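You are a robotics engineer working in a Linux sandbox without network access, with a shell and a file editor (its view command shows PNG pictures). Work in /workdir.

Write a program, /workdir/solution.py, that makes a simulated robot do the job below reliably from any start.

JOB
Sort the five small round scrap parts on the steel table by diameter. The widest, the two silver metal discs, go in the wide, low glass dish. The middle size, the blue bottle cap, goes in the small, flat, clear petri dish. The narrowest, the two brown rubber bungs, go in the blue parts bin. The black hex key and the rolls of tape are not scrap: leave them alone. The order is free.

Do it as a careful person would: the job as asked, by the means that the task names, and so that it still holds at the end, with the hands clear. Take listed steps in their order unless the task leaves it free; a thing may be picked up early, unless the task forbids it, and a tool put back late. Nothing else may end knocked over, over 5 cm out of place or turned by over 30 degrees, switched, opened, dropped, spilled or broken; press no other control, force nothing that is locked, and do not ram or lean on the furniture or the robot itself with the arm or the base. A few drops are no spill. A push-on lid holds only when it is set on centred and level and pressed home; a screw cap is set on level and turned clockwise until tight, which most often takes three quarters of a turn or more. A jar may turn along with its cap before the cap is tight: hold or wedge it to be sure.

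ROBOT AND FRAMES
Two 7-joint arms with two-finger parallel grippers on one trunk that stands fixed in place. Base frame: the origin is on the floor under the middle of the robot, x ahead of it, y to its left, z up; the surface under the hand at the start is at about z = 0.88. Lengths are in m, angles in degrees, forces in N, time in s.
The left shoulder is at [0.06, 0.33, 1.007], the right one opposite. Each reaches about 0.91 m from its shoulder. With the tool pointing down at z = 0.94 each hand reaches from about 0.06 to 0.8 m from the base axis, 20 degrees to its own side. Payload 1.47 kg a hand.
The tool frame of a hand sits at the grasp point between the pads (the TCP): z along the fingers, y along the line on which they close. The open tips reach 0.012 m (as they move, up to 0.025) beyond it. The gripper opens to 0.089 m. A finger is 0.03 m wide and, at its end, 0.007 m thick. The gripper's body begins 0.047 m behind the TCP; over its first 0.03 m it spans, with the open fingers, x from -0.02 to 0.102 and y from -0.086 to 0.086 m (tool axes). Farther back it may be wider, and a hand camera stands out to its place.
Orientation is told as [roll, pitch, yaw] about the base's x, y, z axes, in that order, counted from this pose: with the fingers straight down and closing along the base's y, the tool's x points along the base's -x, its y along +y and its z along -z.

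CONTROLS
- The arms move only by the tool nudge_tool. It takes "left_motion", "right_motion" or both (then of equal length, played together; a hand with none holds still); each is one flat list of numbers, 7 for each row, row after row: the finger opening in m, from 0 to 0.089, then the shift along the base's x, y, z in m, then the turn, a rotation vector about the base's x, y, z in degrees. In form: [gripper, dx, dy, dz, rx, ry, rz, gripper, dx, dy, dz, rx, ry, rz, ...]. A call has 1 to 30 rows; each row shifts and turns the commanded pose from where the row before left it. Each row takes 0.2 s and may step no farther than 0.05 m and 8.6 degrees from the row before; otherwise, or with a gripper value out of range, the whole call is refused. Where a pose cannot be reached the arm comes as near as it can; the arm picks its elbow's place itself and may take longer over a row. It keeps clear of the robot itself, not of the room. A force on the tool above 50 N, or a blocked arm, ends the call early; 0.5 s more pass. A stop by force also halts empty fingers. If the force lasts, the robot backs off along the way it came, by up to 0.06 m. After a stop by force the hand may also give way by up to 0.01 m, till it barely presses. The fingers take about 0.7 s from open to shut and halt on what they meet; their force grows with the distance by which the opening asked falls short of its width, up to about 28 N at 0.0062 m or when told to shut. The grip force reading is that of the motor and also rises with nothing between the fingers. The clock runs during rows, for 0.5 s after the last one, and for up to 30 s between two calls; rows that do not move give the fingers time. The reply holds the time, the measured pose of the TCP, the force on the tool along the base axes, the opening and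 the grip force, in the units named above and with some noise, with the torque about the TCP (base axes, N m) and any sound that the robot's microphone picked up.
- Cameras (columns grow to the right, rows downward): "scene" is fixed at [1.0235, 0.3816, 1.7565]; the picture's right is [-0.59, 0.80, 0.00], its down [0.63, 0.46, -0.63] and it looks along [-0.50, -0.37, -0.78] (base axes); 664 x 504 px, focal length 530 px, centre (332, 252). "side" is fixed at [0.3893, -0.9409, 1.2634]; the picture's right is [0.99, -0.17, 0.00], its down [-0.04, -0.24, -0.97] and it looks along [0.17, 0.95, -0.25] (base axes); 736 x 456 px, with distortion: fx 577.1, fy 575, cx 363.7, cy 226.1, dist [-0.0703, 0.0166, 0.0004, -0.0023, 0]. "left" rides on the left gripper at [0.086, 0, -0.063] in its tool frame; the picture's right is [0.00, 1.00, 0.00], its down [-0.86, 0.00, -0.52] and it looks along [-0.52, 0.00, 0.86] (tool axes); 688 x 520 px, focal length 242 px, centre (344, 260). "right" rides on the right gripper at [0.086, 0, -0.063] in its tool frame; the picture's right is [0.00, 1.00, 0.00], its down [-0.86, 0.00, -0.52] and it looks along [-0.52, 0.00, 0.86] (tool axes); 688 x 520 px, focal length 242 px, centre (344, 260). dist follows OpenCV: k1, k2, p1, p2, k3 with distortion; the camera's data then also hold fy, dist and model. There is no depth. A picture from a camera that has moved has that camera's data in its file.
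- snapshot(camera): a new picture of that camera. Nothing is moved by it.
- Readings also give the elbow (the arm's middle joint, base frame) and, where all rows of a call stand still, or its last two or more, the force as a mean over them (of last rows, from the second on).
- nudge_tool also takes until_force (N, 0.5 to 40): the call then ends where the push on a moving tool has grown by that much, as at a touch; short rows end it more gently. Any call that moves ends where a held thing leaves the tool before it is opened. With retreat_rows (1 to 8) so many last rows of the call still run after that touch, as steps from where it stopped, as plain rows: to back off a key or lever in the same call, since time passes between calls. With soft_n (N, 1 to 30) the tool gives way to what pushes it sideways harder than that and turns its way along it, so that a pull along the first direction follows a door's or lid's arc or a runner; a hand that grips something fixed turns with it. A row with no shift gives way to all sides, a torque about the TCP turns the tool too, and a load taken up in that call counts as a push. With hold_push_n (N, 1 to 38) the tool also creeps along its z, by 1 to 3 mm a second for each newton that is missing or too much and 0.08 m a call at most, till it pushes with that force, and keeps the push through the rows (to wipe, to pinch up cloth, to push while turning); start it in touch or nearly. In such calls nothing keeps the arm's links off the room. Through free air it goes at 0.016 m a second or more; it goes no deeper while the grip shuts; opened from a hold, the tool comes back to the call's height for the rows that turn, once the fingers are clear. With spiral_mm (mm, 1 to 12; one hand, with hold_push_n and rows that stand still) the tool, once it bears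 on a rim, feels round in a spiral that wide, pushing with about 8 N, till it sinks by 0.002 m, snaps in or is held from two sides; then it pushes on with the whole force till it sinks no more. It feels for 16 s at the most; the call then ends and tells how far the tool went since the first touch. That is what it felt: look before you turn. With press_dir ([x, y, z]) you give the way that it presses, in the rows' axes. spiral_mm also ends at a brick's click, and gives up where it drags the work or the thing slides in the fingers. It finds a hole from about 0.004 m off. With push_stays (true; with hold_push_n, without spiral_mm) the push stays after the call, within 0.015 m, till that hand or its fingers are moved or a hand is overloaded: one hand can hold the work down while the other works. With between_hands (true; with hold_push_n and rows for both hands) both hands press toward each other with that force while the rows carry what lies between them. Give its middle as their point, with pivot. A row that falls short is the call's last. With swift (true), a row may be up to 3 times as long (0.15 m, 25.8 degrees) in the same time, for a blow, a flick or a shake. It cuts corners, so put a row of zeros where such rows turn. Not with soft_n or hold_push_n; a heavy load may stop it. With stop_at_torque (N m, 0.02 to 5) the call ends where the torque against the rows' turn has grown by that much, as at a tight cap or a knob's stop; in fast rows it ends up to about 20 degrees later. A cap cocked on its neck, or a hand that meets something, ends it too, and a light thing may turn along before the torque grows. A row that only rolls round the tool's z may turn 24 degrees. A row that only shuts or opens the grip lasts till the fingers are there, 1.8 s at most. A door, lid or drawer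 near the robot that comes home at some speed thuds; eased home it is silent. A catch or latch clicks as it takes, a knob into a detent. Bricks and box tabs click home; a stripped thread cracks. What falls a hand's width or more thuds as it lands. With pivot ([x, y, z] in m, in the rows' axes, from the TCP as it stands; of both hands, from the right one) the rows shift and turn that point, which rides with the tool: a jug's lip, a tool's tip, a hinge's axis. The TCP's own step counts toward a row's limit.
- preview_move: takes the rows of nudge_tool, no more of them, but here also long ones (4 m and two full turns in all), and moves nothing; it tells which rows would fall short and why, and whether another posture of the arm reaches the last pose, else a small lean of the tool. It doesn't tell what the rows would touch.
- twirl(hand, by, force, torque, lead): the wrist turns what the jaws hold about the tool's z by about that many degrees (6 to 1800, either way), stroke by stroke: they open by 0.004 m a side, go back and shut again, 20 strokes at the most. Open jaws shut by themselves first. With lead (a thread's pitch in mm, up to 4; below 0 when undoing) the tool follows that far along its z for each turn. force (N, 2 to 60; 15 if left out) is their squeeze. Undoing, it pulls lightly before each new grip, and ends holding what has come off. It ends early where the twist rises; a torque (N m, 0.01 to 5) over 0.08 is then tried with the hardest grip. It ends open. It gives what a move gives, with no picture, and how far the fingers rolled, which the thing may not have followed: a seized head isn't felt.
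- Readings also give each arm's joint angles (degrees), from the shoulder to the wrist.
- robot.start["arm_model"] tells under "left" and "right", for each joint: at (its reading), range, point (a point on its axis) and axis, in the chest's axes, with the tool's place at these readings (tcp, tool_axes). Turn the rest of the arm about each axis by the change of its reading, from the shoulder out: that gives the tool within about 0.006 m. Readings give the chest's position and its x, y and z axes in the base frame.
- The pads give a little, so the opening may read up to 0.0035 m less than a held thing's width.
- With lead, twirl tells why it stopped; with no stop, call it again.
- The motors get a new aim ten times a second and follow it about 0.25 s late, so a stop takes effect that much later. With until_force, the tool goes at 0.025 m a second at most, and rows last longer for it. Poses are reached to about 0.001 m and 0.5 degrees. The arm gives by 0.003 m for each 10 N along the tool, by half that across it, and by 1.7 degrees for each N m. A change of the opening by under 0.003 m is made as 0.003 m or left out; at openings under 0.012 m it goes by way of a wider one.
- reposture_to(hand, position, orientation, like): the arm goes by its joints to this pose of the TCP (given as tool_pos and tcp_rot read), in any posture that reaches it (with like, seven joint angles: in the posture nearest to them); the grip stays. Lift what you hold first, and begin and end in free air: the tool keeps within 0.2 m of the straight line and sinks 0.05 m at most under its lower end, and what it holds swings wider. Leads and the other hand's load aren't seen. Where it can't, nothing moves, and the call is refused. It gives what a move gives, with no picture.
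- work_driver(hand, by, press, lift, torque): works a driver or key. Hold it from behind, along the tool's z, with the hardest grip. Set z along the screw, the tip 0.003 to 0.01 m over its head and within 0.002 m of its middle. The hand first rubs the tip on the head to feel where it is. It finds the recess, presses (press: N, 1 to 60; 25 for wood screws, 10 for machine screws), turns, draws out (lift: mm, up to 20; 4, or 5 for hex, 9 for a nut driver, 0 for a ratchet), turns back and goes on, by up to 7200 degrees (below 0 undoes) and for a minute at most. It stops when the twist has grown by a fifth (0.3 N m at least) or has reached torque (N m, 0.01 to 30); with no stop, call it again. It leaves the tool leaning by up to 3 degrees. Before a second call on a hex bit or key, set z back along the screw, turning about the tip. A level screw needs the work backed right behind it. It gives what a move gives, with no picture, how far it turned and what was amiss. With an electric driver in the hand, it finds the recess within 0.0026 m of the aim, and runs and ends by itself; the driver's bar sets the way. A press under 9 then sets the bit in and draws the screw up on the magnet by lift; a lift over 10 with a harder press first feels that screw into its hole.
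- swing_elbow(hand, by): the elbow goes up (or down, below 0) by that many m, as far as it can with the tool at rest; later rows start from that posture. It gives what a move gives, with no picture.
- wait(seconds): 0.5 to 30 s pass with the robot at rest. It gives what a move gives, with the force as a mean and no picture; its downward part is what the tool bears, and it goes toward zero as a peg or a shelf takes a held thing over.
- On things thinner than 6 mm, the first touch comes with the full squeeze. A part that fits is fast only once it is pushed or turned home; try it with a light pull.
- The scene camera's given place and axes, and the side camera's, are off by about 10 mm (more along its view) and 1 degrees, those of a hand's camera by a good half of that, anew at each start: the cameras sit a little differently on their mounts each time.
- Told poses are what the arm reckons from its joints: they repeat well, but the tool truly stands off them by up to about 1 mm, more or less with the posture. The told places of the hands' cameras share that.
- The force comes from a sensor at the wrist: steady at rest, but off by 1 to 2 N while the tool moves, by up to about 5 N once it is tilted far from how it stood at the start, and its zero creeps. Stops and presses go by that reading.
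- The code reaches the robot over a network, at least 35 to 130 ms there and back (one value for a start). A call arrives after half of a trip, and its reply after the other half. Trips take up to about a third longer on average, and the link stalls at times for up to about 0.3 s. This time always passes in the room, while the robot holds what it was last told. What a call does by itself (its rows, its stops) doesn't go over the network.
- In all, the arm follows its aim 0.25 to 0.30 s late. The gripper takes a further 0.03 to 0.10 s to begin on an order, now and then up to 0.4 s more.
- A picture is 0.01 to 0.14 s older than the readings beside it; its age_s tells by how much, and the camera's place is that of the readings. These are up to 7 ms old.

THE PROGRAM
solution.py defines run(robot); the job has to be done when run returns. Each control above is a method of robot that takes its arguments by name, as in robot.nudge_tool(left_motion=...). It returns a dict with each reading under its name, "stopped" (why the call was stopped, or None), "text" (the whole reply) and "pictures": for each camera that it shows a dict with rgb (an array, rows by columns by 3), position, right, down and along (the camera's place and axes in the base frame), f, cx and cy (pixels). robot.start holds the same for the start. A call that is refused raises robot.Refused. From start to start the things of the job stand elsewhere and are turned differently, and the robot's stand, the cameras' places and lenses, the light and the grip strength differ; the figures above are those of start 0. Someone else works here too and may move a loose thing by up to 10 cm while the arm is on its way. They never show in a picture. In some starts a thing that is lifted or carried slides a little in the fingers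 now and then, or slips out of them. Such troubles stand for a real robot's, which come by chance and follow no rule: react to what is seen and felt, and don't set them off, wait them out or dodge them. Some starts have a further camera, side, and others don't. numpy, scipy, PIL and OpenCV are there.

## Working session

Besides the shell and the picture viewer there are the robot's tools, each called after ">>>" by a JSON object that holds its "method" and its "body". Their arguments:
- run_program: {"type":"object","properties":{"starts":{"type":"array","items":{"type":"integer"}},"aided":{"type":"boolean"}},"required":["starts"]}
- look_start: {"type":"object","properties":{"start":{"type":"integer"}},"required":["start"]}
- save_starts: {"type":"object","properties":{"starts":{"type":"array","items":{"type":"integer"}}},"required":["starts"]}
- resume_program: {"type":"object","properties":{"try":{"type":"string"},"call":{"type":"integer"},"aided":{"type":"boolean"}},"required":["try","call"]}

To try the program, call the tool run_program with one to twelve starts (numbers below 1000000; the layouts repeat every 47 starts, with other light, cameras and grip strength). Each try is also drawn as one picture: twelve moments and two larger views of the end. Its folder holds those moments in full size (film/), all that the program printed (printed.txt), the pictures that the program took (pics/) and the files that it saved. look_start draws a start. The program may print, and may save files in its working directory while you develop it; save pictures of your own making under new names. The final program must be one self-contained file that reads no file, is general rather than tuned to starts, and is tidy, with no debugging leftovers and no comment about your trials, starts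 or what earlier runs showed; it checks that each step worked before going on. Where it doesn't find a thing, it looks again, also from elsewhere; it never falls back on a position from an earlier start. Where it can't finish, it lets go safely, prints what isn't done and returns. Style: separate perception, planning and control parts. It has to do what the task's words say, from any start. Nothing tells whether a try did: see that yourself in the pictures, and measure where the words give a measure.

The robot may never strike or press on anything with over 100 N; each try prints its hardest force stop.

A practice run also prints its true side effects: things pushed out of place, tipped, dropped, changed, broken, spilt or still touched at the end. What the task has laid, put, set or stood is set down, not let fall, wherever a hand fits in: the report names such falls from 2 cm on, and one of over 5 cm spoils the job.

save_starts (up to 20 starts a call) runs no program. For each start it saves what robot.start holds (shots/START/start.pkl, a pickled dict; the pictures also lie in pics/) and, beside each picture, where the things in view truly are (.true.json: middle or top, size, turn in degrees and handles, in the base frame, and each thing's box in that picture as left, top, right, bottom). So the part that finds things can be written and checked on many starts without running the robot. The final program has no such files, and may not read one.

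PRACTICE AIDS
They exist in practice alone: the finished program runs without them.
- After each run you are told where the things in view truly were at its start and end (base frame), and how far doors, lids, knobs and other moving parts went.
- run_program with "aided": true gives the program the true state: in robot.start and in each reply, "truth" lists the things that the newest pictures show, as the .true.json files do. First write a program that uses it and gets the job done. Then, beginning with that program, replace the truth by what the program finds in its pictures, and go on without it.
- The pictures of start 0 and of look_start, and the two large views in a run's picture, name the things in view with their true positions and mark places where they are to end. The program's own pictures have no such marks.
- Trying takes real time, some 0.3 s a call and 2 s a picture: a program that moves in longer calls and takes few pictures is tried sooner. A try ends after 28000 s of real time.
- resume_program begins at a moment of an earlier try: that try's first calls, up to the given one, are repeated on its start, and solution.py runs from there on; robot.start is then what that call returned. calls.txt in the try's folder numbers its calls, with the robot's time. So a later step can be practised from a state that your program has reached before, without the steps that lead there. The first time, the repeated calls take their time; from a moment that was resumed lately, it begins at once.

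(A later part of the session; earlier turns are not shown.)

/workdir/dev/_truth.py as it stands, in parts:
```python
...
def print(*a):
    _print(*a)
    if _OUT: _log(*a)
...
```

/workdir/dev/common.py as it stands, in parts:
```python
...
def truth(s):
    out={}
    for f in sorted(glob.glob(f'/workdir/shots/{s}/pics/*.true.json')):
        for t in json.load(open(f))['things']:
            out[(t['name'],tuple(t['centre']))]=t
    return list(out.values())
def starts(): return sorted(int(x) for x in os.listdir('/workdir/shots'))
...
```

```bash
cd /workdir && cut -c1-250 runs/012_start31/trace.txt | grep -v "^swing\|snap" | sed -n '135,290p' | sed 's/petri([^)]*)//; s/cap([^)]*)//; s/bin([^)]*)//; s/gap 0[.0-9]*//' | cut -c1-150
```

```text
  #94 nudge r n2 g0.045 t176 [0.6642, -0.661, 0.9374] [-58, 52, 54, 64, -41, 74, 17]  F [0.2, -0.2, 0.1]  
  #95 nudge r n10 g0.045 t179 [0.6499, -0.6561, 1.0703] [-48, 49, 51, 40, -37, 94, 11]  F [0.1, -0.6, -0.1]  
  seen * * dish(0.432,-0.277) * disc(0.447,-0.309) disc(0.443,-0.243) *bung(0.668,-0.662)
search  cpu 31
  seen * * *dish(0.432,-0.277) * *disc(0.447,-0.309) *disc(0.443,-0.243) *bung(0.668,-0.662)
look_closely [ 0.089 -0.642] cpu 36
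  #101 nudge r n17 g0.045 t188 [0.0868, -0.6122, 1.0483] [-117, -53, 21, 144, 20, 78, -21]  F [0.2, -0.1, -0.1]  
  seen *  dish(0.432,-0.277) * disc(0.447,-0.309) disc(0.443,-0.243) bung(0.668,-0.662)
look_closely [ 0.407 -0.539] cpu 36
  #103 nudge r n18 g0.045 t193 [0.3813, -0.5523, 1.0486] [-79, -25, 32, 124, 23, 76, -84]  F [-0.1, -0.3, 0.2]  
  seen *  dish(0.432,-0.277) * *disc(0.447,-0.309) disc(0.443,-0.243) bung(0.668,-0.662)
look_closely [ 0.663 -0.619] cpu 37
  #105 nudge r n9 g0.045 t197 [0.6241, -0.6013, 1.1169] [-54, 30, 46, 62, -24, 86, 11]  F [0.1, -0.1, -0.1]  
  seen * * dish(0.432,-0.277) * disc(0.447,-0.309) disc(0.443,-0.243) *bung(0.668,-0.662)
look_closely [ 0.432 -0.277] cpu 37
  #107 nudge r n16 g0.045 t202 [0.4217, -0.303, 1.0469] [-53, -36, 39, 128, 32, 82, -92]  F [0.1, -0.5, 0.0]  
  seen *  *dish(0.432,-0.276) * *disc(0.447,-0.308) *disc(0.444,-0.242) bung(0.668,-0.662)
look_closely [ 0.598 -0.244] cpu 38
  #109 nudge r n6 g0.045 t205 [0.5827, -0.2824, 1.117] [-54, 13, 63, 85, -3, 84, -60]  F [0.3, -0.2, 0.2]  
  seen * * *dish(0.431,-0.276) * *disc(0.446,-0.309) *disc(0.444,-0.242) bung(0.668,-0.662) *bung(0.546,-0.100,247,99)
sort bung(0.546,-0.100,247,99) cpu 38
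search  cpu 38
best_transfer bung(0.546,-0.100,247,99)  cpu 38
  -> None
draw_bin_closer  cpu 39
hand_over bung(0.546,-0.100,247,99)  cpu 43
look_closely [ 0.546 -0.1  ] cpu 43
  #111 nudge r n4 g0.045 t212 [0.536, -0.2205, 1.0875] [-66, -6, 63, 104, 36, 80, -96]  F [0.3, -1.0, 0.0]  
  seen   *dish(0.431,-0.276)  disc(0.446,-0.309) *disc(0.444,-0.242) bung(0.668,-0.662) *bung(0.553,-0.102,254,99)
Trouble: no hand can get at the bung.
recover cpu 43
  seen   *dish(0.431,-0.276)  disc(0.446,-0.309) *disc(0.444,-0.242) bung(0.668,-0.662) *bung(0.558,-0.103,256,99)
survey cpu 44
  #114 nudge r n15 g0.045 t217 [0.4433, -0.4062, 1.3499] [-88, -41, 30, 89, 45, 96, -30]  F [0.4, -0.9, 0.2]  
  seen * * *dish(0.431,-0.276) * *disc(0.446,-0.309) *disc(0.443,-0.242) *bung(0.668,-0.662) bung(0.558,-0.103,256,99)
sort bung(0.558,-0.103,256,99) cpu 47
search  cpu 47
best_transfer bung(0.558,-0.103,256,99)  cpu 47
  -> None
draw_bin_closer  cpu 47
hand_over bung(0.558,-0.103,256,99)  cpu 50
look_closely [ 0.558 -0.103] cpu 51
  #119 nudge r n10 g0.045 t227 [0.5072, -0.1262, 1.1956] [-87, -42, 66, 80, 48, 105, -31]  F [0.1, -0.7, 0.2]  
  seen *  *dish(0.432,-0.276) * *disc(0.446,-0.308) *disc(0.444,-0.242) bung(0.668,-0.662) bung(0.558,-0.103,256,99)
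Trouble: the bung isn't where it was.
recover cpu 51
  seen *  *dish(0.432,-0.276) * *disc(0.446,-0.308) *disc(0.444,-0.242) bung(0.668,-0.662)
survey cpu 52
  #122 nudge r n10 g0.045 t230 [0.4421, -0.4061, 1.3493] [-88, -41, 30, 89, 45, 96, -30]  F [0.4, -0.2, 0.6]  
  seen * * *dish(0.432,-0.276) * *disc(0.446,-0.308) *disc(0.444,-0.242) *bung(0.668,-0.661)
search  cpu 54
  seen * * *dish(0.432,-0.276) * *disc(0.446,-0.308) *disc(0.443,-0.242) *bung(0.668,-0.661)
look_closely [ 0.558 -0.103] cpu 57
  #131 nudge r n15 g0.045 t240 [0.5437, -0.2615, 1.1574] [-65, 1, 60, 90, 29, 90, -91]  F [0.5, -0.6, 0.1]  
  seen   *dish(0.432,-0.276)  disc(0.446,-0.308) *disc(0.444,-0.242) bung(0.668,-0.661)
look_closely [ 0.089 -0.642] cpu 58
  #133 nudge r n23 g0.045 t247 [0.0628, -0.6301, 1.0473] [-111, -40, 11, 138, 17, 79, -81]  F [0.2, 0.0, 0.1]  
  seen   dish(0.432,-0.276)  disc(0.446,-0.308) disc(0.444,-0.242) bung(0.668,-0.661)
look_closely [ 0.409 -0.54 ] cpu 58
  #135 nudge r n10 g0.045 t251 [0.3816, -0.5548, 1.0471] [-89, -27, 39, 124, 27, 78, -87]  F [0.0, -0.4, -0.1]  
  seen *  dish(0.432,-0.276) * *disc(0.447,-0.308) disc(0.444,-0.242) bung(0.668,-0.661)
look_closely [ 0.663 -0.619] cpu 58
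  #137 nudge r n9 g0.045 t254 [0.6257, -0.601, 1.1167] [-56, 33, 52, 61, -28, 87, 13]  F [-0.4, -0.3, 0.5]  
  seen * * dish(0.432,-0.276) * disc(0.447,-0.308) disc(0.444,-0.242) *bung(0.668,-0.662)
look_closely [ 0.432 -0.276] cpu 59
  #139 nudge r n16 g0.045 t259 [0.4218, -0.3028, 1.0468] [-59, -38, 42, 128, 34, 84, -95]  F [0.4, -0.2, 0.2]  
  seen *  *dish(0.432,-0.276) * *disc(0.447,-0.308) *disc(0.444,-0.242) bung(0.668,-0.662)
look_closely [ 0.598 -0.394] cpu 59
  #141 nudge r n6 g0.045 t262 [0.5805, -0.4171, 1.0483] [-73, 12, 65, 98, -2, 71, -61]  F [0.2, -0.5, 0.2]  
  seen * * *dish(0.431,-0.276)  *disc(0.446,-0.309) *disc(0.444,-0.242) bung(0.668,-0.662)
look_closely [ 0.378 -0.174] cpu 60
  #143 nudge r n17 g0.045 t267 [0.4055, -0.1863, 1.0464] [-48, -28, 54, 116, 26, 91, -158]  F [0.0, -0.3, -0.4]  
  seen *  *dish(0.431,-0.276) * *disc(0.446,-0.308) *disc(0.443,-0.242) bung(0.668,-0.662)
look_closely [ 0.158 -0.394] cpu 60
  #145 nudge r n6 g0.045 t270 [0.4053, -0.186, 1.2476] [-52, -6, 63, 71, 13, 120, -140]  F [0.0, -0.2, -0.3]  
  #146 nudge r n13 g0.045 t274 [0.1778, -0.5519, 1.247] [-72, -8, 2, 78, 10, 140, -162]  F [0.3, -0.5, 0.6]  
  #147 nudge r n3 g0.045 t276 [0.1788, -0.5535, 1.158] [-75, -16, 4, 102, 9, 124, -166]  F [0.5, -0.3, 0.3]  
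  seen *  *dish(0.432,-0.276) * *disc(0.447,-0.308) disc(0.443,-0.242) bung(0.668,-0.662)
look_closely [ 0.378 -0.394] cpu 61
  #149 nudge r n8 g0.045 t279 [0.3919, -0.4204, 1.0473] [-60, -24, 32, 122, 18, 88, -151]  F [0.2, -0.3, -0.1]  
  seen *  *dish(0.432,-0.276) * *disc(0.447,-0.308) *disc(0.444,-0.242) bung(0.668,-0.662)
look_closely [ 0.158 -0.834] cpu 62
  #151 nudge r n30 g0.045 t288 [0.1431, -0.7497, 1.026] [-121, -38, 38, 145, 40, 41, -29]  F [-0.3, 0.0, -0.2]  
  seen *  dish(0.432,-0.276) * disc(0.447,-0.308) disc(0.444,-0.242) bung(0.668,-0.662)
look_closely [ 0.818 -0.614] cpu 62
  #153 nudge r n17 g0.045 t293 [0.7046, -0.572, 1.0872] [-154, -35, 114, 81, 43, 56, -22]  F [0.5, -0.4, 0.1]  
  seen * * dish(0.432,-0.276)  disc(0.447,-0.308) disc(0.444,-0.242) *bung(0.668,-0.662)
look_closely [-0.062 -0.614] cpu 63
  #155 nudge r n16 g0.045 t298 [0.3657, -0.5874, 1.0572] [-98, -58, 50, 139, 34, 58, 13]  F [0.4, 0.1, -0.2]  
  #156 nudge r n16 g0.045 t302 [0.0242, -0.6026, 1.0264] [-142, -70, 47, 147, 18, 76, 57]  F [-0.2, 0.0, -0.2]  
  seen   dish(0.432,-0.276)  disc(0.447,-0.308) disc(0.444,-0.242) bung(0.668,-0.662)
look_closely [0.598 0.046] cpu 63
  #158 nudge r n10 g0.045 t305 [0.0243, -0.6029, 1.3507] [-153, -35, 38, 76, -4, 115, 54]  F [-0.1, 0.2, 0.0]  
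  #159 nudge r n28 g0.045 t311 [0.4418, -0.407, 1.3503] [-78, -38, 28, 90, 38, 91, -27]  F [0.1, -0.6, 0.7]  
  #160 nudge l n13 g0.089 t315 [0.4623, -0.0392, 1.1581] [33, 13, 28, 76, -36, 93, 91]  F [-0.7, 0.2, 0.2]  
  seen   *dish(0.432,-0.275)  disc(0.447,-0.308) disc(0.444,-0.242) bung(0.668,-0.662)
look_closely [ 0.598 -0.834] cpu 64
  #162 nudge l n3 g0.089 t317 [0.4535, -0.0302, 1.2536] [41, 21, 27, 49, -42, 111, 83]  F [-0.2, -0.5, 0.5]  
  #163 nudge l n15 g0.089 t320 [0.3615, 0.0817, 1.3494] [26, -10, 4, 66, 12, 106, -30]  F [-0.9, -0.9, -0.6]  
  #164 nudge r n15 g0.045 t325 [0.5353, -0.7759, 1.0275] [-92, 23, 57, 100, -31, 39, 19]  F [0.1, -0.4, 0.4]  
  seen  * dish(0.432,-0.275)  disc(0.447,-0.308) disc(0.444,-0.242) *bung(0.668,-0.662)
look_closely [ 0.818 -0.394] cpu 65
  #166 nudge r n2 g0.045 t327 [0.5355, -0.776, 1.067] [-93, 21, 58, 96, -27, 45, 17]  F [0.4, -0.4, 0.0]  
  #167 nudge r n13 g0.045 t331 [0.7344, -0.3869, 1.0673] [-53, 31, 63, 88, -38, 50, 22]  F [0.4, -0.7, 0.7]  
  #168 nudge r n2 g0.045 t332 [0.7347, -0.3853, 1.0265] [-52, 32, 60, 93, -41, 44, 24]  F [0.2, -0.5, 0.7]  
  seen  * dish(0.432,-0.275)  disc(0.447,-0.308) disc(0.444,-0.242) *bung(0.668,-0.662)
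look_closely [ 0.158 -0.174] cpu 65
  #170 nudge r n8 g0.045 t336 [0.4857, -0.2992, 1.0342] [-121, 33, 139, 133, -41, 62, 61]  F [0.5, -0.5, 0.4]  
  #171 repos r n0 g0.000 t340 [0.4858, -0.298, 1.0349] [-30, -30, 34, 136, 8, 50, 22]  F [0.1, -0.3, 0.6]  
  #172 repos r n0 g0.000 t341 [0.4863, -0.2981, 1.0346] [-7, -25, 14, 136, -7, 50, 34]  F [0.1, -0.4, 0.5]  
  #173 repos r n0 g0.000 t342 [0.4864, -0.2977, 1.0349] [18, -24, -7, 135, -20, 52, 44]  F [0.1, -0.5, 0.8]  
  #174 repos r n0 g0.000 t344 [0.4865, -0.2982, 1.0354] [39, -26, -25, 134, -30, 56, 52]  F [0.4, -0.4, 0.1]  
  #175 repos r n0 g0.000 t345 [0.4863, -0.2977, 1.0345] [62, -34, -42, 133, -43, 63, 62]  F [-0.1, -0.5, 0.6]  
  #176 repos r n0 g0.000 t346 [0.4864, -0.298, 1.0348] [82, -48, -53, 131, -57, 77, 72]  F [-0.1, -0.7, 0.4]  
  #177 nudge r n12 g0.045 t349 [0.1283, -0.1729, 1.0479] [92, -66, -5, 149, -15, 97, 90]  F [0.0, -0.5, 0.3]  
  seen   dish(0.432,-0.275)  disc(0.447,-0.308) disc(0.444,-0.242) bung(0.668,-0.662)
look_closely [ 0.818 -0.834] cpu 66
  #179 nudge r n1 g0.045 t351 [0.1285, -0.1723, 1.0665] [91, -64, -5, 146, -14, 99, 90]  F [0.1, -0.4, 0.4]  
  #180 nudge r n15 g0.045 t354 [0.5078, -0.2595, 1.1271] [78, -31, -42, 118, -53, 79, 80]  F [0.1, -0.8, 0.3]  
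  #181 nudge r n13 g0.045 t358 [0.6152, -0.6956, 1.0856] [76, -51, -85, 105, -88, 46, 50]  F [-0.1, -0.7, 0.3]  
  #182 nudge r n1 g0.045 t360 [0.6138, -0.6993, 1.0855] [75, -52, -86, 105, -88, 45, 50]  F [0.0, -0.6, 0.8]  
  seen  * dish(0.432,-0.275)  disc(0.447,-0.308) disc(0.444,-0.242) bung(0.668,-0.662)
look_closely [0.378 0.046] cpu 67
  #184 nudge r n13 g0.045 t364 [0.4419, -0.4071, 1.3494] [64, -41, -30, 89, -44, 96, 30]  F [0.6, -1.1, 1.0]  
  #185 nudge l n16 g0.089 t368 [0.4083, 0.0501, 1.047] [33, 0, 2, 103, 7, 84, -138]  F [-0.4, -0.3, 0.0]  
  seen   dish(0.432,-0.275)  disc(0.447,-0.308) bung(0.668,-0.662) *disc(0.505,-0.180)
look_closely [ 0.818 -0.174] cpu 68
  #187 nudge l n16 g0.089 t373 [0.3621, 0.0823, 1.3491] [24, -10, 6, 66, 13, 107, -30]  F [-0.4, -0.2, -0.8]  
  #188 nudge r n10 g0.045 t377 [0.5788, -0.2233, 1.086] [79, -39, -60, 133, -73, 31, 52]  F [0.3, -1.1, 1.3]  
  seen   dish(0.432,-0.275)  disc(0.447,-0.308) bung(0.668,-0.662) disc(0.505,-0.180)
look_closely [-0.062 -0.834] cpu 70
  #190 nudge r n7 g0.045 t381 [0.5784, -0.2227, 1.316] [89, -36, -48, 98, -50, 61, 30]  F [0.4, -1.0, 1.4]  
  #191 nudge r n16 g0.045 t385 [0.327, -0.5099, 1.3158] [42, -41, -18, 100, -58, 115, 74]  F [0.3, 0.0, -0.3]  
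  #192 nudge r n15 g0.045 t390 [0.091, -0.7781, 1.3163] [72, -21, -108, 45, -63, 130, 88]  F [-0.1, -0.3, -0.5]  
  #193 nudge r n5 g0.045 t391 [0.0925, -0.7874, 1.1579] [14, -18, -70, 94, -46, 102, 105]  F [0.0, 0.1, 0.1]  
  seen   dish(0.432,-0.275)  disc(0.447,-0.308) bung(0.668,-0.662) disc(0.505,-0.180)
look_closely [ 0.378 -0.834] cpu 71
  #195 nudge r n11 g0.045 t394 [0.4186, -0.7599, 1.0267] [82, -24, -108, 98, -54, 80, 103]  F [-0.1, -0.1, 0.2]  
  seen   dish(0.432,-0.275)  disc(0.447,-0.308) bung(0.668,-0.662) disc(0.505,-0.180)
look_closely [-0.062 -0.394] cpu 71
  #197 nudge r n5 g0.045 t397 [0.4176, -0.7595, 1.1775] [92, -24, -109, 72, -54, 101, 90]  F [-0.1, 0.1, 0.0]  
  #198 nudge r n16 g0.045 t401 [0.2289, -0.6096, 1.1776] [76, 38, -137, 110, -5, 95, 81]  F [-0.2, -0.3, 0.1]  
  #199 nudge r n16 g0.045 t404 [0.0401, -0.4584, 1.1778] [60, 55, -156, 121, -10, 120, 101]  F [-0.1, -0.2, 0.6]  
  #200 nudge r n3 g0.045 t406 [0.0397, -0.4576, 1.0878] [64, 63, -153, 139, -5, 110, 105]  F [-0.1, -0.2, 0.2]  
  seen   dish(0.432,-0.275)  disc(0.447,-0.308) bung(0.668,-0.662) disc(0.505,-0.180)
look_closely [0.818 0.046] cpu 72
  #202 nudge r n9 g0.045 t408 [0.1402, -0.4458, 1.3494] [75, 33, -166, 70, 12, 142, 84]  F [-0.3, 0.0, 0.2]  
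  #203 nudge r n27 g0.045 t414 [0.3433, -0.4186, 1.3501] [114, 6, -140, 50, 5, 135, -5]  F [-0.2, -0.3, 0.2]  
  #204 nudge r n6 g0.045 t416 [0.4419, -0.407, 1.3498] [121, 32, -157, 91, 26, 86, -18]  F [0.1, -1.0, 0.9]  
  #205 nudge l n11 g0.089 t420 [0.5882, 0.1316, 1.0859] [11, -11, 10, 133, 8, 8, -6]  F [-1.1, -0.7, -0.2]  
  seen   dish(0.432,-0.275)  disc(0.447,-0.308) bung(0.668,-0.662) *disc(0.504,-0.180)
sort disc(0.504,-0.180) cpu 74
search  cpu 74
best_transfer disc(0.504,-0.180) dish(0.432,-0.275) cpu 74
  -> None
hand_over disc(0.504,-0.180)  cpu 75
```

```bash
cd /workdir/dev && cat common.py pdev.py p4.py par.sh; sed -n 1,30p src/10_perception.py; ls ../shots | wc -l
```

```text
import pickle, json, glob, os, numpy as np, cv2
def load(s):
    d=pickle.load(open(f'/workdir/shots/{s}/start.pkl','rb'))
    return d
def truth(s):
    out={}
    for f in sorted(glob.glob(f'/workdir/shots/{s}/pics/*.true.json')):
        for t in json.load(open(f))['things']:
            out[(t['name'],tuple(t['centre']))]=t
    return list(out.values())
def starts(): return sorted(int(x) for x in os.listdir('/workdir/shots'))
def save(name,rgb): cv2.imwrite('/workdir/view/'+name, cv2.cvtColor(np.ascontiguousarray(rgb),cv2.COLOR_RGB2BGR))
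def grid(ims,cols):
    h=max(i.shape[0] for i in ims); w=max(i.shape[1] for i in ims)
    rows=(len(ims)+cols-1)//cols
    out=np.zeros((rows*h,cols*w,3),np.uint8)
    for k,i in enumerate(ims):
        if i.ndim==2: i=np.dstack([i]*3)
        out[(k//cols)*h:(k//cols)*h+i.shape[0],(k%cols)*w:(k%cols)*w+i.shape[1]]=i
    return out
def label(im,t,p=(5,20),s=.6):
    im=np.ascontiguousarray(im).copy()
    cv2.putText(im,t,p,cv2.FONT_HERSHEY_SIMPLEX,s,(0,0,0),3); cv2.putText(im,t,p,cv2.FONT_HERSHEY_SIMPLEX,s,(255,255,0),1); return im
def proj(p,X):
    d=np.asarray(X,float)-p['position']; z=d@p['along']; x=(d@p['right'])/z; y=(d@p['down'])/z
    if 'dist' in p:
        k1,k2,p1,p2,k3=p['dist']; r2=x*x+y*y; s=1+k1*r2+k2*r2*r2+k3*r2**3
        x,y=x*s+2*p1*x*y+p2*(r2+2*x*x),y*s+p1*(r2+2*y*y)+2*p2*x*y
    return np.stack([p['cx']+p['f']*x,p['cy']+p.get('fy',p['f'])*y],-1)
def rect(p,o,ex,ey,xr,yr,res,g=0.02):
    xs=np.arange(xr[0],xr[1],res); ys=np.arange(yr[0],yr[1],res)
    X=np.asarray(o)+xs[None,:,None]*np.asarray(ex)+ys[:,None,None]*np.asarray(ey)
    uv=(proj(p,X)-.5).astype(np.float32); im=cv2.remap(p['rgb'],uv[...,0],uv[...,1],cv2.INTER_CUBIC)
    if g:
        o2=im.copy()
        for x in np.arange(np.ceil(xr[0]/g),xr[1]/g)*g: u=int(round((x-xr[0])/res)); cv2.line(o2,(u,0),(u,im.shape[0]),(0,255,0),1)
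        for y in np.arange(np.ceil(yr[0]/g),yr[1]/g)*g: v=int(round((y-yr[0])/res)); cv2.line(o2,(0,v),(im.shape[1],v),(0,255,0),1)
        im=cv2.addWeighted(im,.7,o2,.3,0)
        for x in np.arange(np.ceil(xr[0]/g),xr[1]/g)*g: im=label(im,'%d'%round(x*100),(int((x-xr[0])/res)-6,12),.4)
        for y in np.arange(np.ceil(yr[0]/g),yr[1]/g)*g: im=label(im,'%d'%round(y*100),(0,int((y-yr[0])/res)+4),.4)
    return im
from logs import *; import mk,sys,time
S=mk.module(); np.set_printoptions(precision=3,suppress=True,linewidth=170)
def things(T,all=False):
    out=[]
    for t in T:
        if t['name'] in KIND and t['foot_top_z'][0]<.89:
            k=KIND[t['name']]; x=S.Thing(k,np.array(t['centre'][:2]),np.radians(t['yaw']) if k=='bin' else 0.,floor=.884 if t['foot_top_z'][0]>.882 else .88)
            if t['tilt']>20 and k in S.HOME: x.tilt=min(S.REST_TILTS[k],key=lambda a:abs(a-np.radians(t['tilt']))); x.yaw=np.radians(t['yaw'])
            out.append(x)
    return out
class R0:
    def __init__(s,st): s.start=st
def body(st,r,T=()):
    B=[]
    for side in S.SIDES:
        h=S.Hand(R0(st),dict(r),side); B.append(h.body())
    for t in T or ():
        if t['name'] in KIND and t['foot_top_z'][0]>.89: B.append(np.array([[*t['centre'],t['size'][0]/2+.002]]))
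    return np.vstack(B)
def white(rgb):
    p=rgb.reshape(-1,3)[::7].astype(float); m=p.mean(1); p=p[(m>60)&(p.max(1)<245)]
    return np.median(p/p.mean(1,keepdims=True),axis=0)
def draw(im,cam,th,col=(0,255,0),k=1,o=(0,0),seen=None):
    e=(np.stack(cam.project(th.centre+S.outline(th,cam.eye).mean(1)),1)+.5-o)*k-.5
    for i,p in enumerate(e):
        if np.abs(p).max()<1e4: cv2.circle(im,tuple((p*16).astype(int).tolist()),16,col if seen is None or seen[i] else (255,0,0),-1,cv2.LINE_AA,4)
def crop(rgb,cam,th,size=260,others=(),seen=None):
    e=np.stack(cam.project(th.centre+S.outline(th,cam.eye).mean(1)),1); e=np.clip(e,-50,800); c=(e.max(0)+e.min(0))/2; h=np.ptp(e,axis=0).max()*.7+5; k=size/2/h; o=c-h
    im=cv2.warpAffine(rgb,np.array([[k,0,(.5-o[0])*k-.5],[0,k,(.5-o[1])*k-.5]],float),(size,size),flags=cv2.INTER_CUBIC)
    draw(im,cam,th,k=k,o=o,seen=seen)
    return im

def trace():
    f=S.World.choose
    def g(self,claims,*a):
        r=f(self,claims,*a)
        for c in sorted(claims,key=lambda c:(c.thing.kind,-c.belief)):
            if c.belief>-.1 or c in r or c.thing in self.tracks: print('  *' if any(c is x for x in r) else '   ',c.thing.kind,c.thing.xy,'y%.0f t%.0f'%(np.degrees(c.thing.yaw),np.degrees(c.thing.tilt)),'p%.2f b%.2f'%(c.prior,c.belief),*['%s %.2f/%.1f'%(s.camera.name[:2],s.match,s.weight) for s in c.sightings])
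        print(); return r
    S.World.choose=g
# replay: world estimates against the truth
from pcal import *
def compare(w,T):
    TH=things(T); errs=[]; bad=[]
    for t in TH:
        c=[x for x in w.of_kind(t.kind) if np.linalg.norm(x.xy-t.xy)<.025]
        if not c: bad.append('MISS %s%s'%(t.kind,t.xy)); continue
        errs.append(np.linalg.norm(c[0].xy-t.xy)*1e3)
        if t.kind=='bin' and abs(S.wrap(c[0].yaw-t.yaw))>.05: bad.append('YAW %.0f'%np.degrees(S.wrap(c[0].yaw-t.yaw)))
        if c[0].tilt!=t.tilt: bad.append('TILT %s %.0f'%(t.kind,np.degrees(c[0].tilt)))
    for x in w.things:
        if not any(t.kind==x.kind and np.linalg.norm(x.xy-t.xy)<.025 for t in TH): bad.append('FALSE %s%s'%(x.kind,x.xy))
    return errs,bad
def groups(L):
    i=0
    while i<len(L):
        n=len({e[0] for e in L[:4]}) if L[i][0]=='scene' else 1
        yield i,L[i:i+n]; i+=n
def replay(n,L,st,verbose=False,upto=999,hook=None):
    w=None; known={}; close=[]; msgs=[]; first=[]; t0=time.time(); prev=None
    for i,G in groups(L):
        if i>upto: break
        P={e[0]:e[1] for e in G}; r=G[-1][2]; T=list({(t['name'],tuple(np.round(t['centre'],3))):t for e in G for t in e[3]}.values())
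        w=w or S.World(P); held=[KIND[t['name']] for t in T if t['name'] in KIND and t['foot_top_z'][0]>.89]
        if held and prev is not None and not w.held:
            c=[x for x in w.of_kind(held[0]) if not w.at_home(x)]
            if c: w.forget(min(c,key=lambda x:np.linalg.norm(x.xy-prev)))
        if w.held and not held:
            for t in things(T):
                if t.kind==w.held[0] and t.floor>.88 and not any(np.linalg.norm(x.xy-t.xy)<.015 for x in w.of_kind(t.kind)): w.expect(S.Thing(t.kind,t.xy+.002,floor=t.floor))
        for t in things(T):
            if t.kind=='bin' and w.of_kind('bin') and len(G)>1 and i>7 and np.linalg.norm(t.xy-w.of_kind('bin')[0].xy)>.02: b=w.of_kind('bin')[0]; w.expect_moved(b,t.xy-b.xy+.002,S.wrap(t.yaw-b.yaw)+.02)
        conf=w.observe(P,body(st,r,T),held)
        if len(G)>1:
            e,bad=compare(w,T); first.append('%.0f'%max(e,default=0)); msgs+=['%d:%s'%(i,b) for b in bad]
        else:
            c=G[0][0]; h=S.Hand(R0(st),dict(r),c); p=h.pose; aim=p[:3]+h.arm.rotation(p)[:,2]*(p[2]-.89)/max(-h.arm.rotation(p)[2,2],.5)*.6; prev=aim[:2]
            TH=things(T); tg=[t for t in TH if t.kind==S.HOME[held[0]]] if held else [t for t in TH if t.kind in S.HOME]
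            for t in sorted(tg,key=lambda t:np.linalg.norm(t.xy-aim[:2]))[:1]:
                x=[x for x in conf if x.kind==t.kind and np.linalg.norm(x.xy-t.xy)<.025]
                if x: close.append(np.linalg.norm(x[0].xy-t.xy)*1e3)
                else: msgs.append('%d:UNCONF %s'%(i,t.kind))
            msgs+=['%d:%s'%(i,b) for b in compare(w,T)[1] if b.startswith(('YAW','TILT'))]
        if hook: hook(n,i,w,G)
    print(n,'t%.0f'%(time.time()-t0),'overview',*first,'| close',*['%.0f'%c for c in close],'|',*msgs,flush=True)
    return w
if __name__=='__main__':
    for j,(n,L,st) in enumerate(dataset()):
        if j%2==int(sys.argv[1]) and (n[0]=='s')==(sys.argv[2]=='s'): replay(n,L,st)
export OMP_NUM_THREADS=1 OPENBLAS_NUM_THREADS=1 OPENCV_FOR_THREADS_NUM=1
f=$1; shift
(python $f 0 "$@" > /tmp/o0 2>&1 & sleep 2; python $f 1 "$@" > /tmp/o1 2>&1; wait); cat /tmp/o0 /tmp/o1


# ======================================================================================
# Perception
# ======================================================================================

COLOUR = {"bung": "orange", "cap": "blue", "bin": "blue"}
# The circles of each round thing that show as edges, and how many samples each one gets.
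EDGE_RINGS = {
    "bung": ((0.0196, 0.001, 24), (0.0143, 0.031, 20)),
    "cap": ((0.0238, 0.001, 24), (0.0233, 0.026, 24)),
    "disc": ((0.0277, 0.002, 28), (0.0238, 0.0075, 16), (0.0117, 0.0205, 8)),
    "petri": ((0.0434, 0.013, 40), (0.0434, 0.001, 7)),
    "dish": ((0.0975, 0.0084, 40), (0.0994, 0.085, 40)),
}
SHAPE_ERROR = {"bung": 0.0005, "cap": 0.0005, "disc": 0.0007, "petri": 0.0008, "dish": 0.0015, "bin": 0.0015}
PASS = {"bung": 0.50, "cap": 0.52, "disc": 0.48, "petri": 0.40, "dish": 0.38, "bin": 0.54}   # a match that says nothing
WORKSPACE = np.array([[0.0, -1.0], [1.2, 1.0]])
# How far a camera may be off its told place and aim, along and about its own axes.
HAND_CAMERA_ERROR = np.array([0.004, 0.004, 0.007, 0.35 * DEG, 0.35 * DEG, 0.35 * DEG])


def ramp(value, low, high):
    return np.clip((value - low) / (high - low), 0, 1)


def sample(image, pixels):
    """The image at pixels, given as their columns and their rows; zero outside of it."""
    columns, rows = (np.asarray(p, np.float32).reshape(-1, p.shape[-1]) for p in pixels)
    values = [cv2.remap(image, columns[i:i + 30000], rows[i:i + 30000], cv2.INTER_LINEAR)
40
```

```bash
cd /workdir/dev && sed -n 30,270p src/10_perception.py
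```

```text
    values = [cv2.remap(image, columns[i:i + 30000], rows[i:i + 30000], cv2.INTER_LINEAR)
              for i in range(0, len(rows), 30000)]
    return np.concatenate(values).reshape(pixels[0].shape + image.shape[2:])


@dataclass(eq=False)
class Camera:
    """Where a picture was taken from. The rows of `axes` are its right, down and along."""
    name: str
    eye: np.ndarray
    axes: np.ndarray
    matrix: np.ndarray
    distortion: np.ndarray
    correction: np.ndarray = field(default_factory=lambda: np.zeros(6))

    @classmethod
    def of(cls, name, picture):
        matrix = np.array([[picture["f"], 0, picture["cx"] - 0.5],
                           [0, picture.get("fy", picture["f"]), picture["cy"] - 0.5], [0, 0, 1]])
        axes = Rotation.from_matrix([picture["right"], picture["down"], picture["along"]]).as_matrix()
        return cls(name, np.array(picture["position"]), axes, matrix, np.array(picture.get("dist", np.zeros(5))))

    def corrected(self, correction):
        """The camera with this small shift and turn, in its own frame, from its told place."""
        change = correction - self.correction
        return replace(self, eye=self.eye + change[:3] @ self.axes, correction=correction,
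                       axes=Rotation.from_rotvec(change[3:]).as_matrix() @ self.axes)

    def project(self, points, offsets=None):
        """The columns and rows of points, or of all the offsets from each point."""
        local = (self.axes @ (points - self.eye).T).astype(np.float32)
        if offsets is not None:
            local = local[..., None] + (self.axes @ offsets.T).astype(np.float32)[:, None]
        x, y = local[:2] / np.maximum(local[2], 1e-3)
        if self.distortion.any():
            k1, k2, p1, p2, k3 = self.distortion.tolist()
            square = np.minimum(x * x + y * y, 1.5)
            scale = 1 + square * (k1 + square * (k2 + square * k3)) + 2 * p1 * y + 2 * p2 * x
            x, y = x * scale + p2 * square, y * scale + p1 * square
        (fx, _, cx), (_, fy, cy), _ = self.matrix.tolist()
        return fx * x + cx, fy * y + cy

    def rays(self, pixels):
        """Unit directions through pixels."""
        flat = cv2.undistortPoints(np.stack(pixels, -1).reshape(-1, 1, 2), self.matrix, self.distortion)[:, 0]
        rays = np.column_stack([flat, np.ones(len(flat))]) @ self.axes
        return (rays / np.linalg.norm(rays, axis=1, keepdims=True)).reshape(pixels[0].shape + (3,))

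    def on_level(self, rays, level):
        """Where rays meet a level plane; those that don't end far away."""
        return self.eye[:2] + rays[..., :2] * ((level - self.eye[2]) / np.minimum(rays[..., 2:], -1e-3))

    def pixel_size(self, point):
        return np.linalg.norm(point - self.eye) / self.matrix[0, 0]


def edge_field(image):
    """Each pixel's edge as a vector at twice the angle of its normal, about 1 long where it is clear."""
    image = cv2.GaussianBlur(image, (0, 0), 0.6)
    gx, gy = (cv2.Scharr(image, cv2.CV_32F, *order, scale=1 / 32) for order in ((1, 0), (0, 1)))
    channels = np.ones((1, 3), np.float32)
    xx, yy, xy = (cv2.GaussianBlur(cv2.transform(product, channels), (0, 0), 0.8)
                  for product in (gx * gx, gy * gy, gx * gy))
    energy = xx + yy
    grain = np.exp(cv2.GaussianBlur(np.log(energy + 0.1), (0, 0), 8))
    scale = np.sqrt(energy * cv2.GaussianBlur(energy, (0, 0), 2.5)) + 1.5 * grain
    return np.dstack([(xx - yy) / scale, 2 * xy / scale])


def bin_edges():
    """The bin's edges in its own frame, as short strokes."""
    (w, l), h, post = BIN_HALF - 0.001, BIN_HEIGHT, BIN_HALF[0] - BIN_POST
    half = [((w, -l, h), (w, l, h)), ((w, l, h), (0, l, h)), ((w, -l, 0), (w, l, 0)), ((w, l, 0), (0, l, 0)),
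            ((w, -l, 0), (0, -l, 0)), ((w, l, 0), (w, l, h)), ((w, -l, 0), (w, -l, h)),
            ((post, -l, BIN_LIP), (0, -l, BIN_LIP)), ((post, -l, BIN_LIP), (post, -l, h))]
    lines = [np.linspace(a, b, int(np.linalg.norm(np.subtract(a, b)) / 0.016) + 2) for a, b in half]
    strokes = np.concatenate([np.stack([line[:-1], line[1:]], 1) for line in lines])
    return np.concatenate([strokes, strokes * [-1, 1, 1]])


def outline(thing, eye=None):
    """A thing's edges as short strokes from its centre; of solid parts only those that face the eye."""
    if thing.kind == "bin":
        return (bin_edges() - BIN_HEIGHT / 2 * UP) @ rotation_z(thing.yaw).T
    frame = Rotation.from_euler("ZY", [thing.yaw, thing.tilt]).as_matrix()
    middle, strokes = height_of(thing.kind) / 2, []
    for radius, height, count in EDGE_RINGS[thing.kind]:
        angles = 2 * np.pi * np.arange(count)[:, None] / count + [-0.04, 0.04]
        strokes.append(np.stack([radius * np.cos(angles), radius * np.sin(angles),
                                 np.full(angles.shape, height - middle)], -1))
    if thing.kind in COLOUR and eye is not None:
        (foot, _), (top, height) = RINGS[thing.kind]
        x, y, z = (eye - thing.centre) @ frame
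        girth = foot + (top - foot) * (z + middle) / height
        strokes = [ring[(end * z > middle) | (ring[:, 0, :2] @ (x, y) > girth * np.hypot(*ring[0, 0, :2]))]
                   for ring, end in zip(strokes, (-1, 1))]
        if np.hypot(x, y) > abs(girth):
            for angle in np.arctan2(y, x) + np.arccos(girth / np.hypot(x, y)) * np.array([-1, 1]):
                way = np.array([np.cos(angle), np.sin(angle), 0])
                line = np.linspace(foot * way - middle * UP, top * way + middle * UP, 6)
                strokes.append(np.stack([line[:-1], line[1:]], 1))
    return np.concatenate(strokes) @ frame.T


@dataclass(eq=False)
class Sighting:
    """A thing as it fits one picture: how well it matches, and the share of it that shows."""
    camera: Camera
    thing: Thing
    match: float = 0.0
    share: float = 1.0
    shaded: bool = False   # then a poor match says next to nothing

    @property
    def closeness(self):
        return ramp(self.camera.pixel_size(self.thing.centre), 0.002, 0.001) * (self.camera.name in SIDES)

    @property
    def weight(self):
        """How much the sighting tells: most when the thing is seen whole, from above and from near by."""
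        ray = self.camera.eye - self.thing.centre
        steepness = ramp(ray[2] / np.linalg.norm(ray), 0.1, 0.6)
        wholeness = ramp(self.share, 0.25, 0.65 if self.thing.kind in WALL else 0.85)
        return wholeness * steepness * (1 + 1.5 * self.closeness)

    @property
    def evidence(self):
        """What speaks for the thing's being there (below zero: against)."""
        excess = self.match - PASS[self.thing.kind] + 0.05 * self.closeness
        return self.weight * (max(excess + 0.1, -0.03) if self.shaded else max(excess, -0.3))

    @property
    def error(self):
        return (0.4 * self.camera.pixel_size(self.thing.centre) + SHAPE_ERROR[self.thing.kind]) / max(self.share, 0.1)

    def equations(self):
        """A, B and c, such that A @ correction + B @ xy - c is the sighting's miss in standard deviations."""
        local = self.camera.axes @ (self.thing.centre - self.camera.eye)
        across = np.linalg.svd(local[None])[2][1:] / self.error
        by_camera, by_place = np.hstack([-across, np.cross(local, across)]), across @ self.camera.axes[:, :2]
        return by_camera, by_place, by_camera @ self.camera.correction + by_place @ self.thing.xy


def white_of(rgb):
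    """The camera's colour cast, given that most of the room is grey."""
    pixels = rgb.reshape(-1, 3)[::7].astype(np.float32)
    pixels = pixels[(pixels.mean(1) > 0.5 * pixels.mean()) & (pixels.max(1) < 245)]
    return np.median(pixels / pixels.mean(1, keepdims=True), axis=0)


class View:
    """One picture, made ready for finding things in it."""

    def __init__(self, camera, rgb, white, body):
        self.camera = camera
        self.open = self.beside(body, rgb.shape[:2])
        image = rgb.astype(np.float32) / white
        self.edges = [edge_field(image) * self.open[..., None], edge_field(cv2.pyrDown(image))]
        red, green, blue = channels = cv2.split(cv2.GaussianBlur(image, (0, 0), 0.8))
        self.brightness = np.max(channels, 0) + 25
        bluish, reddish = (blue - np.maximum(red, green)) / self.brightness, (red - np.maximum(blue, green)) / self.brightness
        self.colours = {"blue": ramp(bluish, 0.06, 0.15)}
        # In the shadow of the bin a bung shows only as a dark, warm patch among the blue.
        shadow = ramp(cv2.blur(self.colours["blue"], (81, 81)), 0.3, 0.5) * ramp(self.brightness, 110, 85)
        self.colours["orange"] = np.maximum(ramp(reddish, 0.10, 0.20), shadow * ramp(reddish, -0.03, 0.04))
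        self.chroma = np.ptp(channels, axis=0) / self.brightness
        self.tinted = np.maximum(ramp(self.chroma, 0.18, 0.28), self.colours["blue"])
        self.glare = ramp(cv2.GaussianBlur(rgb.max(2), (0, 0), 0.8).astype(np.float32), 235, 250)

    def pixel_grid(self, step, shape=None):
        rows, columns = (np.arange((step - 1) / 2, size, step) for size in shape or self.open.shape)
        return np.meshgrid(columns, rows)

    def beside(self, body, shape):
        """The mask of the pixels that the robot's own body leaves open."""
        offsets = body[:, :3] - self.camera.eye
        distances = np.linalg.norm(offsets, axis=1)
        sines = (body[:, 3] + 0.002) / distances + 0.015
        ahead = (sines < 0.7) & (offsets @ self.camera.axes[2] > 0)
        cosines = self.camera.rays(self.pixel_grid(4, shape)) @ (offsets / distances[:, None])[ahead].T
        free = (cosines < np.sqrt(1 - sines[ahead] ** 2)).all(-1)
        return cv2.resize(free.astype(np.float32), shape[::-1])

    def sees(self, points, blockers):
        """Which points are in the picture and hidden neither by the robot nor by the blockers."""
        seen = sample(self.open, self.camera.project(points)) > 0.9
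        rays = self.camera.eye - points[seen]
        distances = np.linalg.norm(rays, axis=1, keepdims=True)
        lengths = np.arange(0.012, np.clip(distances.min(initial=1) - 0.03, 0.02, 0.45), 0.0025)
        way = points[seen, None] + (rays / distances)[:, None] * lengths[:, None]
        seen[seen] = ~np.any([blocker.contains(way).any(1) for blocker in blockers], axis=0)
        return seen

    def edge_match(self, centres, strokes, coarse=False):
        """How well the picture's edges run along the strokes, drawn round each of the centres."""
        (x0, y0), (x1, y1) = (self.camera.project(centres, strokes[:, end]) for end in (0, 1))
        scale, dx, dy = 0.25 if coarse else 0.5, x1 - x0, y1 - y0
        edges = sample(self.edges[coarse], (scale * (x0 + x1), scale * (y0 + y1)))
        along = edges[..., 0] * (dy * dy - dx * dx) - 2 * edges[..., 1] * dx * dy
        return np.mean(along / (dx * dx + dy * dy + 1e-6), 1)

    def colour_match(self, kind, centres, points):
        """How well the colours suit a thing whose outline has these points round each of the centres."""
        def ring(scale):
            return self.camera.project(centres, scale * points)

        def share(image, pixels):
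            seen = sample(self.open, pixels)
            return np.sum(sample(image, pixels) * seen, 1) / (np.sum(seen, 1) + 0.03 * seen.shape[1])

        if kind in COLOUR:
            colour, around = self.colours[COLOUR[kind]], ring(2.0)
            washed_out = 0.75 * ramp(share(self.glare, around), 0.3, 0.7) * (kind in HOME)
            inside = np.maximum(ramp(share(colour, ring(0.6)), 0.25, 0.6), washed_out)
            return inside * ramp(share(colour, around), 0.8, 0.45)
        if kind == "disc":
            rim = points[np.linalg.norm(points, axis=1) > 0.0245]
            around = share(self.tinted, self.camera.project(centres, 1.3 * rim)) if len(rim) else 1.0
            return ramp(share(self.tinted, ring(0.6)), 0.9, 0.65) * ramp(around, 0.6, 0.35)
        inner, outer = ring(0.85), ring(1.2)
        match = ramp(np.maximum(share(self.tinted, inner), share(self.tinted, outer)), 0.7, 0.4)
        if kind == "petri":
            inside, outside = sample(self.brightness, inner), sample(self.brightness, outer)
            match *= ramp(np.mean(ramp(np.abs(inside - outside) / (inside + outside + 1), 0.03, 0.08), 1), 0.75, 0.5)
        return match

    def fit(self, thing, reach, blockers):
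        """The thing where it matches best within reach. From near by, a large one may look a little off its size."""
        thing, step, radius = replace(thing), self.camera.pixel_size(thing.centre), radius_of(thing.kind)
        coarse, scale = bool(step < SHAPE_ERROR[thing.kind]), 1.0
        step *= 1 + coarse
        turning = thing.kind == "bin" or 0 < thing.tilt < np.pi
        stages = (max(step, reach / 18), reach, 0.025), (step / 2, 2 * step, 0.012), (step / 6, step / 2, 0.005)
        for step, reach, growth in stages:
            strokes = outline(thing, self.camera.eye)
            seen = self.sees(thing.centre + strokes.mean(1), blockers + [thing] * (thing.kind == "bin"))
            if seen.mean() < 0.2:
                return Sighting(self.camera, thing, 0.0, 0.0)
            steps = step * np.arange(-round(reach / step), round(reach / step) + 1)
            centres = thing.centre + np.stack(np.meshgrid(steps, steps, 0), -1).reshape(-1, 3)
            turns = steps[np.abs(steps) < 0.011] / radius if turning else [0.0]
```

```bash
cd /workdir/dev && cat logs.py pcal.py | head -60; python - <<'EOF'
from common import *
K={'blank flange':'disc','crystallising dish':'dish','cap':'cap','petri dish':'petri','rubber bung':'bung','parts bin':'bin'}
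print(starts())
rows=[]
for s in starts():
    T=truth(s); cap=[t for t in T if t['name']=='cap']
    P=np.array([t['centre'][:2] for t in T if t['name'] in K]); N=[K[t['name']] for t in T if t['name'] in K]
    fr=np.hypot(P[:,0],np.maximum(np.abs(P[:,1])-.33,0)); sh=np.minimum(np.hypot(P[:,0]-.06,P[:,1]-.33),np.hypot(P[:,0]-.06,P[:,1]+.33))
    print(s,len(P),'cap',cap and (np.round(cap[0]['centre'][:2],2).tolist(),cap[0]['yaw']),'minfr %.2f %s sh %.2f..%.2f x %.2f..%.2f y %.2f..%.2f'%(fr.min(),N[fr.argmin()],sh.min(),sh.max(),P[:,0].min(),P[:,0].max(),P[:,1].min(),P[:,1].max()))
EOF
```

```text
from common import *
KIND={'blank flange':'disc','crystallising dish':'dish','cap':'cap','petri dish':'petri','rubber bung':'bung','parts bin':'bin'}
def runs(): return sorted(glob.glob('/workdir/runs/00[678]_*/log.pkl'))
def readlog(f):
    log,start=pickle.load(open(f,'rb')); out=[]
    for e in log:
        _,c,q,r,t=e; q=dict(q); q['rgb']=cv2.imdecode(q.pop('png'),1); out.append((c,q,r,t))
    return out,start
if __name__=='__main__':
    import sys
    L,st=readlog(sys.argv[1]); a,b=int(sys.argv[2]),int(sys.argv[3])
    print([(i,e[0]) for i,e in enumerate(L)])
    save('a.png',grid([label(e[1]['rgb'],'%d %s'%(i,e[0])) for i,e in list(enumerate(L))[a:b]],3))
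from pdev import *
from scipy.optimize import least_squares
def dataset():
    for f in runs():
        L,st=readlog(f); yield f.split('/')[-2],L,st
    for s in starts():
        st=load(s); yield 's%d'%s,[(c,p,st,truth(s)) for c,p in st['pictures'].items()],st
def calib(L,st):
    out={}
    for name in set(e[0] for e in L):
        E=[e for e in L if e[0]==name]; W=white(E[0][1]['rgb']); hand=name in S.SIDES
        if not hand: E=E[:2]
        V=[(S.Camera.of(c,p),S.View(S.Camera.of(c,p),p['rgb'],W,body(st,r,T)),things(T)) for c,p,r,T in E]
        cor=np.zeros(6); sig=np.repeat([.005,.009] if hand else [.012,.018],3)
        for reach in ((.025,.008,.004) if hand else (.06,.03,.008)):
            O=[]
            for cam,v,TH in V:
                v.camera=cam.corrected(cor)
                for th in TH:
                    if np.linalg.norm(v.camera.project(th.centre)-v.camera.matrix[:2,2])>420: continue
                    g,m,sh=v.fit(th,reach,[b for b in TH if b.kind=='bin' and b is not th])
                    if sh>.55 and m>(.75 if th.kind in S.COLOUR else .55):
                        d=v.camera.axes@(g.centre-v.camera.eye); O.append((cam,th.centre,d/np.linalg.norm(d),.3*cam.pixel_size(th.centre)+(.0005 if th.kind in('cap','bung') else .002)))
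            def res(c):
                r=[c/sig]
                for cam,X,d,s in O:
                    k=cam.corrected(c); e=k.axes@(X-k.eye); r.append((e-d*np.linalg.norm(e))/s)
                return np.concatenate(r)
            cor=least_squares(res,cor,loss='cauchy' if reach<.02 else 'soft_l1',f_scale=2,x_scale=sig).x
        out[name]=cor; r=res(cor)[6:].reshape(-1,3); out[name+'_q']=(len(O),round(float(np.median(np.linalg.norm(r,axis=1))),2) if len(O) else 9)
    return out
if __name__=='__main__':
    C={}
    for i,(n,L,st) in enumerate(dataset()):
        if i%2!=int(sys.argv[1]): continue
        C[n]=calib(L,st)
        if n[0]!='s': print(n,*['%s %s %s'%(k,(v*np.repeat([1e3,57.3],3)).round(1),C[n][k+'_q']) for k,v in sorted(C[n].items()) if k in('left','scene')],flush=True)
    pickle.dump(C,open('/tmp/cal%s.pkl'%sys.argv[1],'wb'))
[0, 1, 2, 3, 4, 5, 6, 7, 8, 9, 10, 11, 12, 13, 14, 15, 16, 17, 18, 19, 20, 21, 22, 23, 24, 25, 26, 27, 28, 29, 30, 31, 32, 33, 34, 47, 48, 49, 50, 51]
0 8 cap ([0.45, -0.01], -45.0) minfr 0.45 cap sh 0.45..0.82 x 0.45..0.83 y -0.32..0.30
1 8 cap ([0.31, -0.38], -90.0) minfr 0.27 petri sh 0.23..0.67 x 0.23..0.67 y -0.68..-0.27
2 8 cap ([0.49, -0.12], -45.0) minfr 0.49 cap sh 0.47..0.77 x 0.49..0.80 y -0.34..0.19
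3 8 cap ([0.45, -0.08], -45.0) minfr 0.45 cap sh 0.46..0.79 x 0.45..0.81 y -0.35..0.23
4 8 cap ([0.45, -0.01], -45.0) minfr 0.45 cap sh 0.46..0.83 x 0.45..0.83 y -0.17..0.30
5 8 cap ([0.42, -0.05], -45.0) minfr 0.40 bung sh 0.39..0.79 x 0.40..0.84 y -0.33..0.26
6 8 cap ([0.45, -0.08], -45.0) minfr 0.43 dish sh 0.42..0.88 x 0.43..0.89 y -0.43..0.25
7 8 cap ([0.45, -0.08], -45.0) minfr 0.45 cap sh 0.44..0.85 x 0.45..0.85 y -0.22..0.23
8 8 cap ([0.45, -0.01], -45.0) minfr 0.45 cap sh 0.41..0.87 x 0.45..0.88 y -0.25..0.30
9 8 cap ([0.26, -0.43], -90.0) minfr 0.28 cap sh 0.22..0.70 x 0.13..0.72 y -0.85..-0.34
10 8 cap ([0.45, -0.08], -45.0) minfr 0.45 cap sh 0.46..0.78 x 0.45..0.82 y -0.36..0.23
11 8 cap ([0.49, -0.12], -45.0) minfr 0.48 dish sh 0.48..0.81 x 0.48..0.82 y -0.51..0.19
12 8 cap ([0.45, -0.08], -45.0) minfr 0.43 dish sh 0.42..0.85 x 0.43..0.89 y -0.22..0.23
13 8 cap ([0.49, -0.05], -45.0) minfr 0.48 dish sh 0.45..0.86 x 0.48..0.90 y -0.29..0.26
14 8 cap ([0.45, -0.08], -45.0) minfr 0.40 bung sh 0.45..0.84 x 0.40..0.86 y -0.27..0.23
15 8 cap ([0.31, -0.38], -90.0) minfr 0.31 cap sh 0.25..0.65 x 0.04..0.67 y -0.74..-0.27
16 8 cap ([0.45, -0.08], -45.0) minfr 0.39 bung sh 0.42..0.77 x 0.39..0.78 y -0.45..0.23
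17 8 cap ([0.52, -0.08], -45.0) minfr 0.47 bung sh 0.49..0.87 x 0.47..0.88 y -0.25..0.23
18 8 cap ([0.43, 0.31], 0.0) minfr 0.35 bung sh 0.29..0.84 x 0.32..0.86 y 0.10..0.67
19 8 cap ([0.45, -0.16], -45.0) minfr 0.45 cap sh 0.42..0.84 x 0.45..0.86 y -0.54..0.16
20 8 cap ([0.45, -0.08], -45.0) minfr 0.39 bung sh 0.38..0.82 x 0.39..0.87 y -0.22..0.23
21 8 cap ([0.42, -0.05], -45.0) minfr 0.42 cap sh 0.41..0.88 x 0.42..0.89 y -0.30..0.26
22 8 cap ([0.45, 0.06], -45.0) minfr 0.44 bung sh 0.39..0.89 x 0.44..0.93 y -0.36..0.37
23 8 cap ([0.45, -0.08], -45.0) minfr 0.45 cap sh 0.44..0.85 x 0.45..0.87 y -0.42..0.23
24 8 cap ([0.42, -0.05], -45.0) minfr 0.42 cap sh 0.44..0.82 x 0.42..0.83 y -0.47..0.26
25 8 cap ([0.45, -0.08], -45.0) minfr 0.45 cap sh 0.46..0.84 x 0.45..0.86 y -0.44..0.23
26 8 cap ([0.42, -0.05], -45.0) minfr 0.42 cap sh 0.44..0.76 x 0.42..0.76 y -0.46..0.26
27 8 cap ([0.45, -0.08], -45.0) minfr 0.45 cap sh 0.44..0.82 x 0.45..0.87 y -0.39..0.23
28 8 cap ([0.45, -0.08], -45.0) minfr 0.45 cap sh 0.46..0.88 x 0.45..0.88 y -0.39..0.23
29 8 cap ([0.45, -0.08], -45.0) minfr 0.45 cap sh 0.46..0.74 x 0.45..0.76 y -0.54..0.23
30 8 cap ([0.45, -0.08], -45.0) minfr 0.44 dish sh 0.42..0.81 x 0.44..0.83 y -0.29..0.23
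31 8 cap ([0.26, -0.38], -90.0) minfr 0.21 bung sh 0.16..0.67 x 0.13..0.66 y -0.69..-0.28
32 8 cap ([0.45, -0.08], -45.0) minfr 0.37 bung sh 0.43..0.85 x 0.37..0.86 y -0.20..0.23
33 8 cap ([0.42, -0.05], -45.0) minfr 0.34 bung sh 0.41..0.77 x 0.34..0.77 y -0.38..0.26
34 8 cap ([0.45, -0.16], -45.0) minfr 0.40 bung sh 0.42..0.88 x 0.40..0.90 y -0.50..0.16
47 8 cap ([0.45, -0.01], -45.0) minfr 0.45 cap sh 0.45..0.82 x 0.45..0.83 y -0.32..0.30
48 8 cap ([0.31, -0.38], -90.0) minfr 0.27 petri sh 0.23..0.67 x 0.23..0.67 y -0.68..-0.27
49 8 cap ([0.49, -0.12], -45.0) minfr 0.49 cap sh 0.47..0.77 x 0.49..0.80 y -0.34..0.19
50 8 cap ([0.45, -0.08], -45.0) minfr 0.45 cap sh 0.46..0.79 x 0.45..0.81 y -0.35..0.23
51 8 cap ([0.45, -0.01], -45.0) minfr 0.45 cap sh 0.46..0.83 x 0.45..0.83 y -0.17..0.30
```

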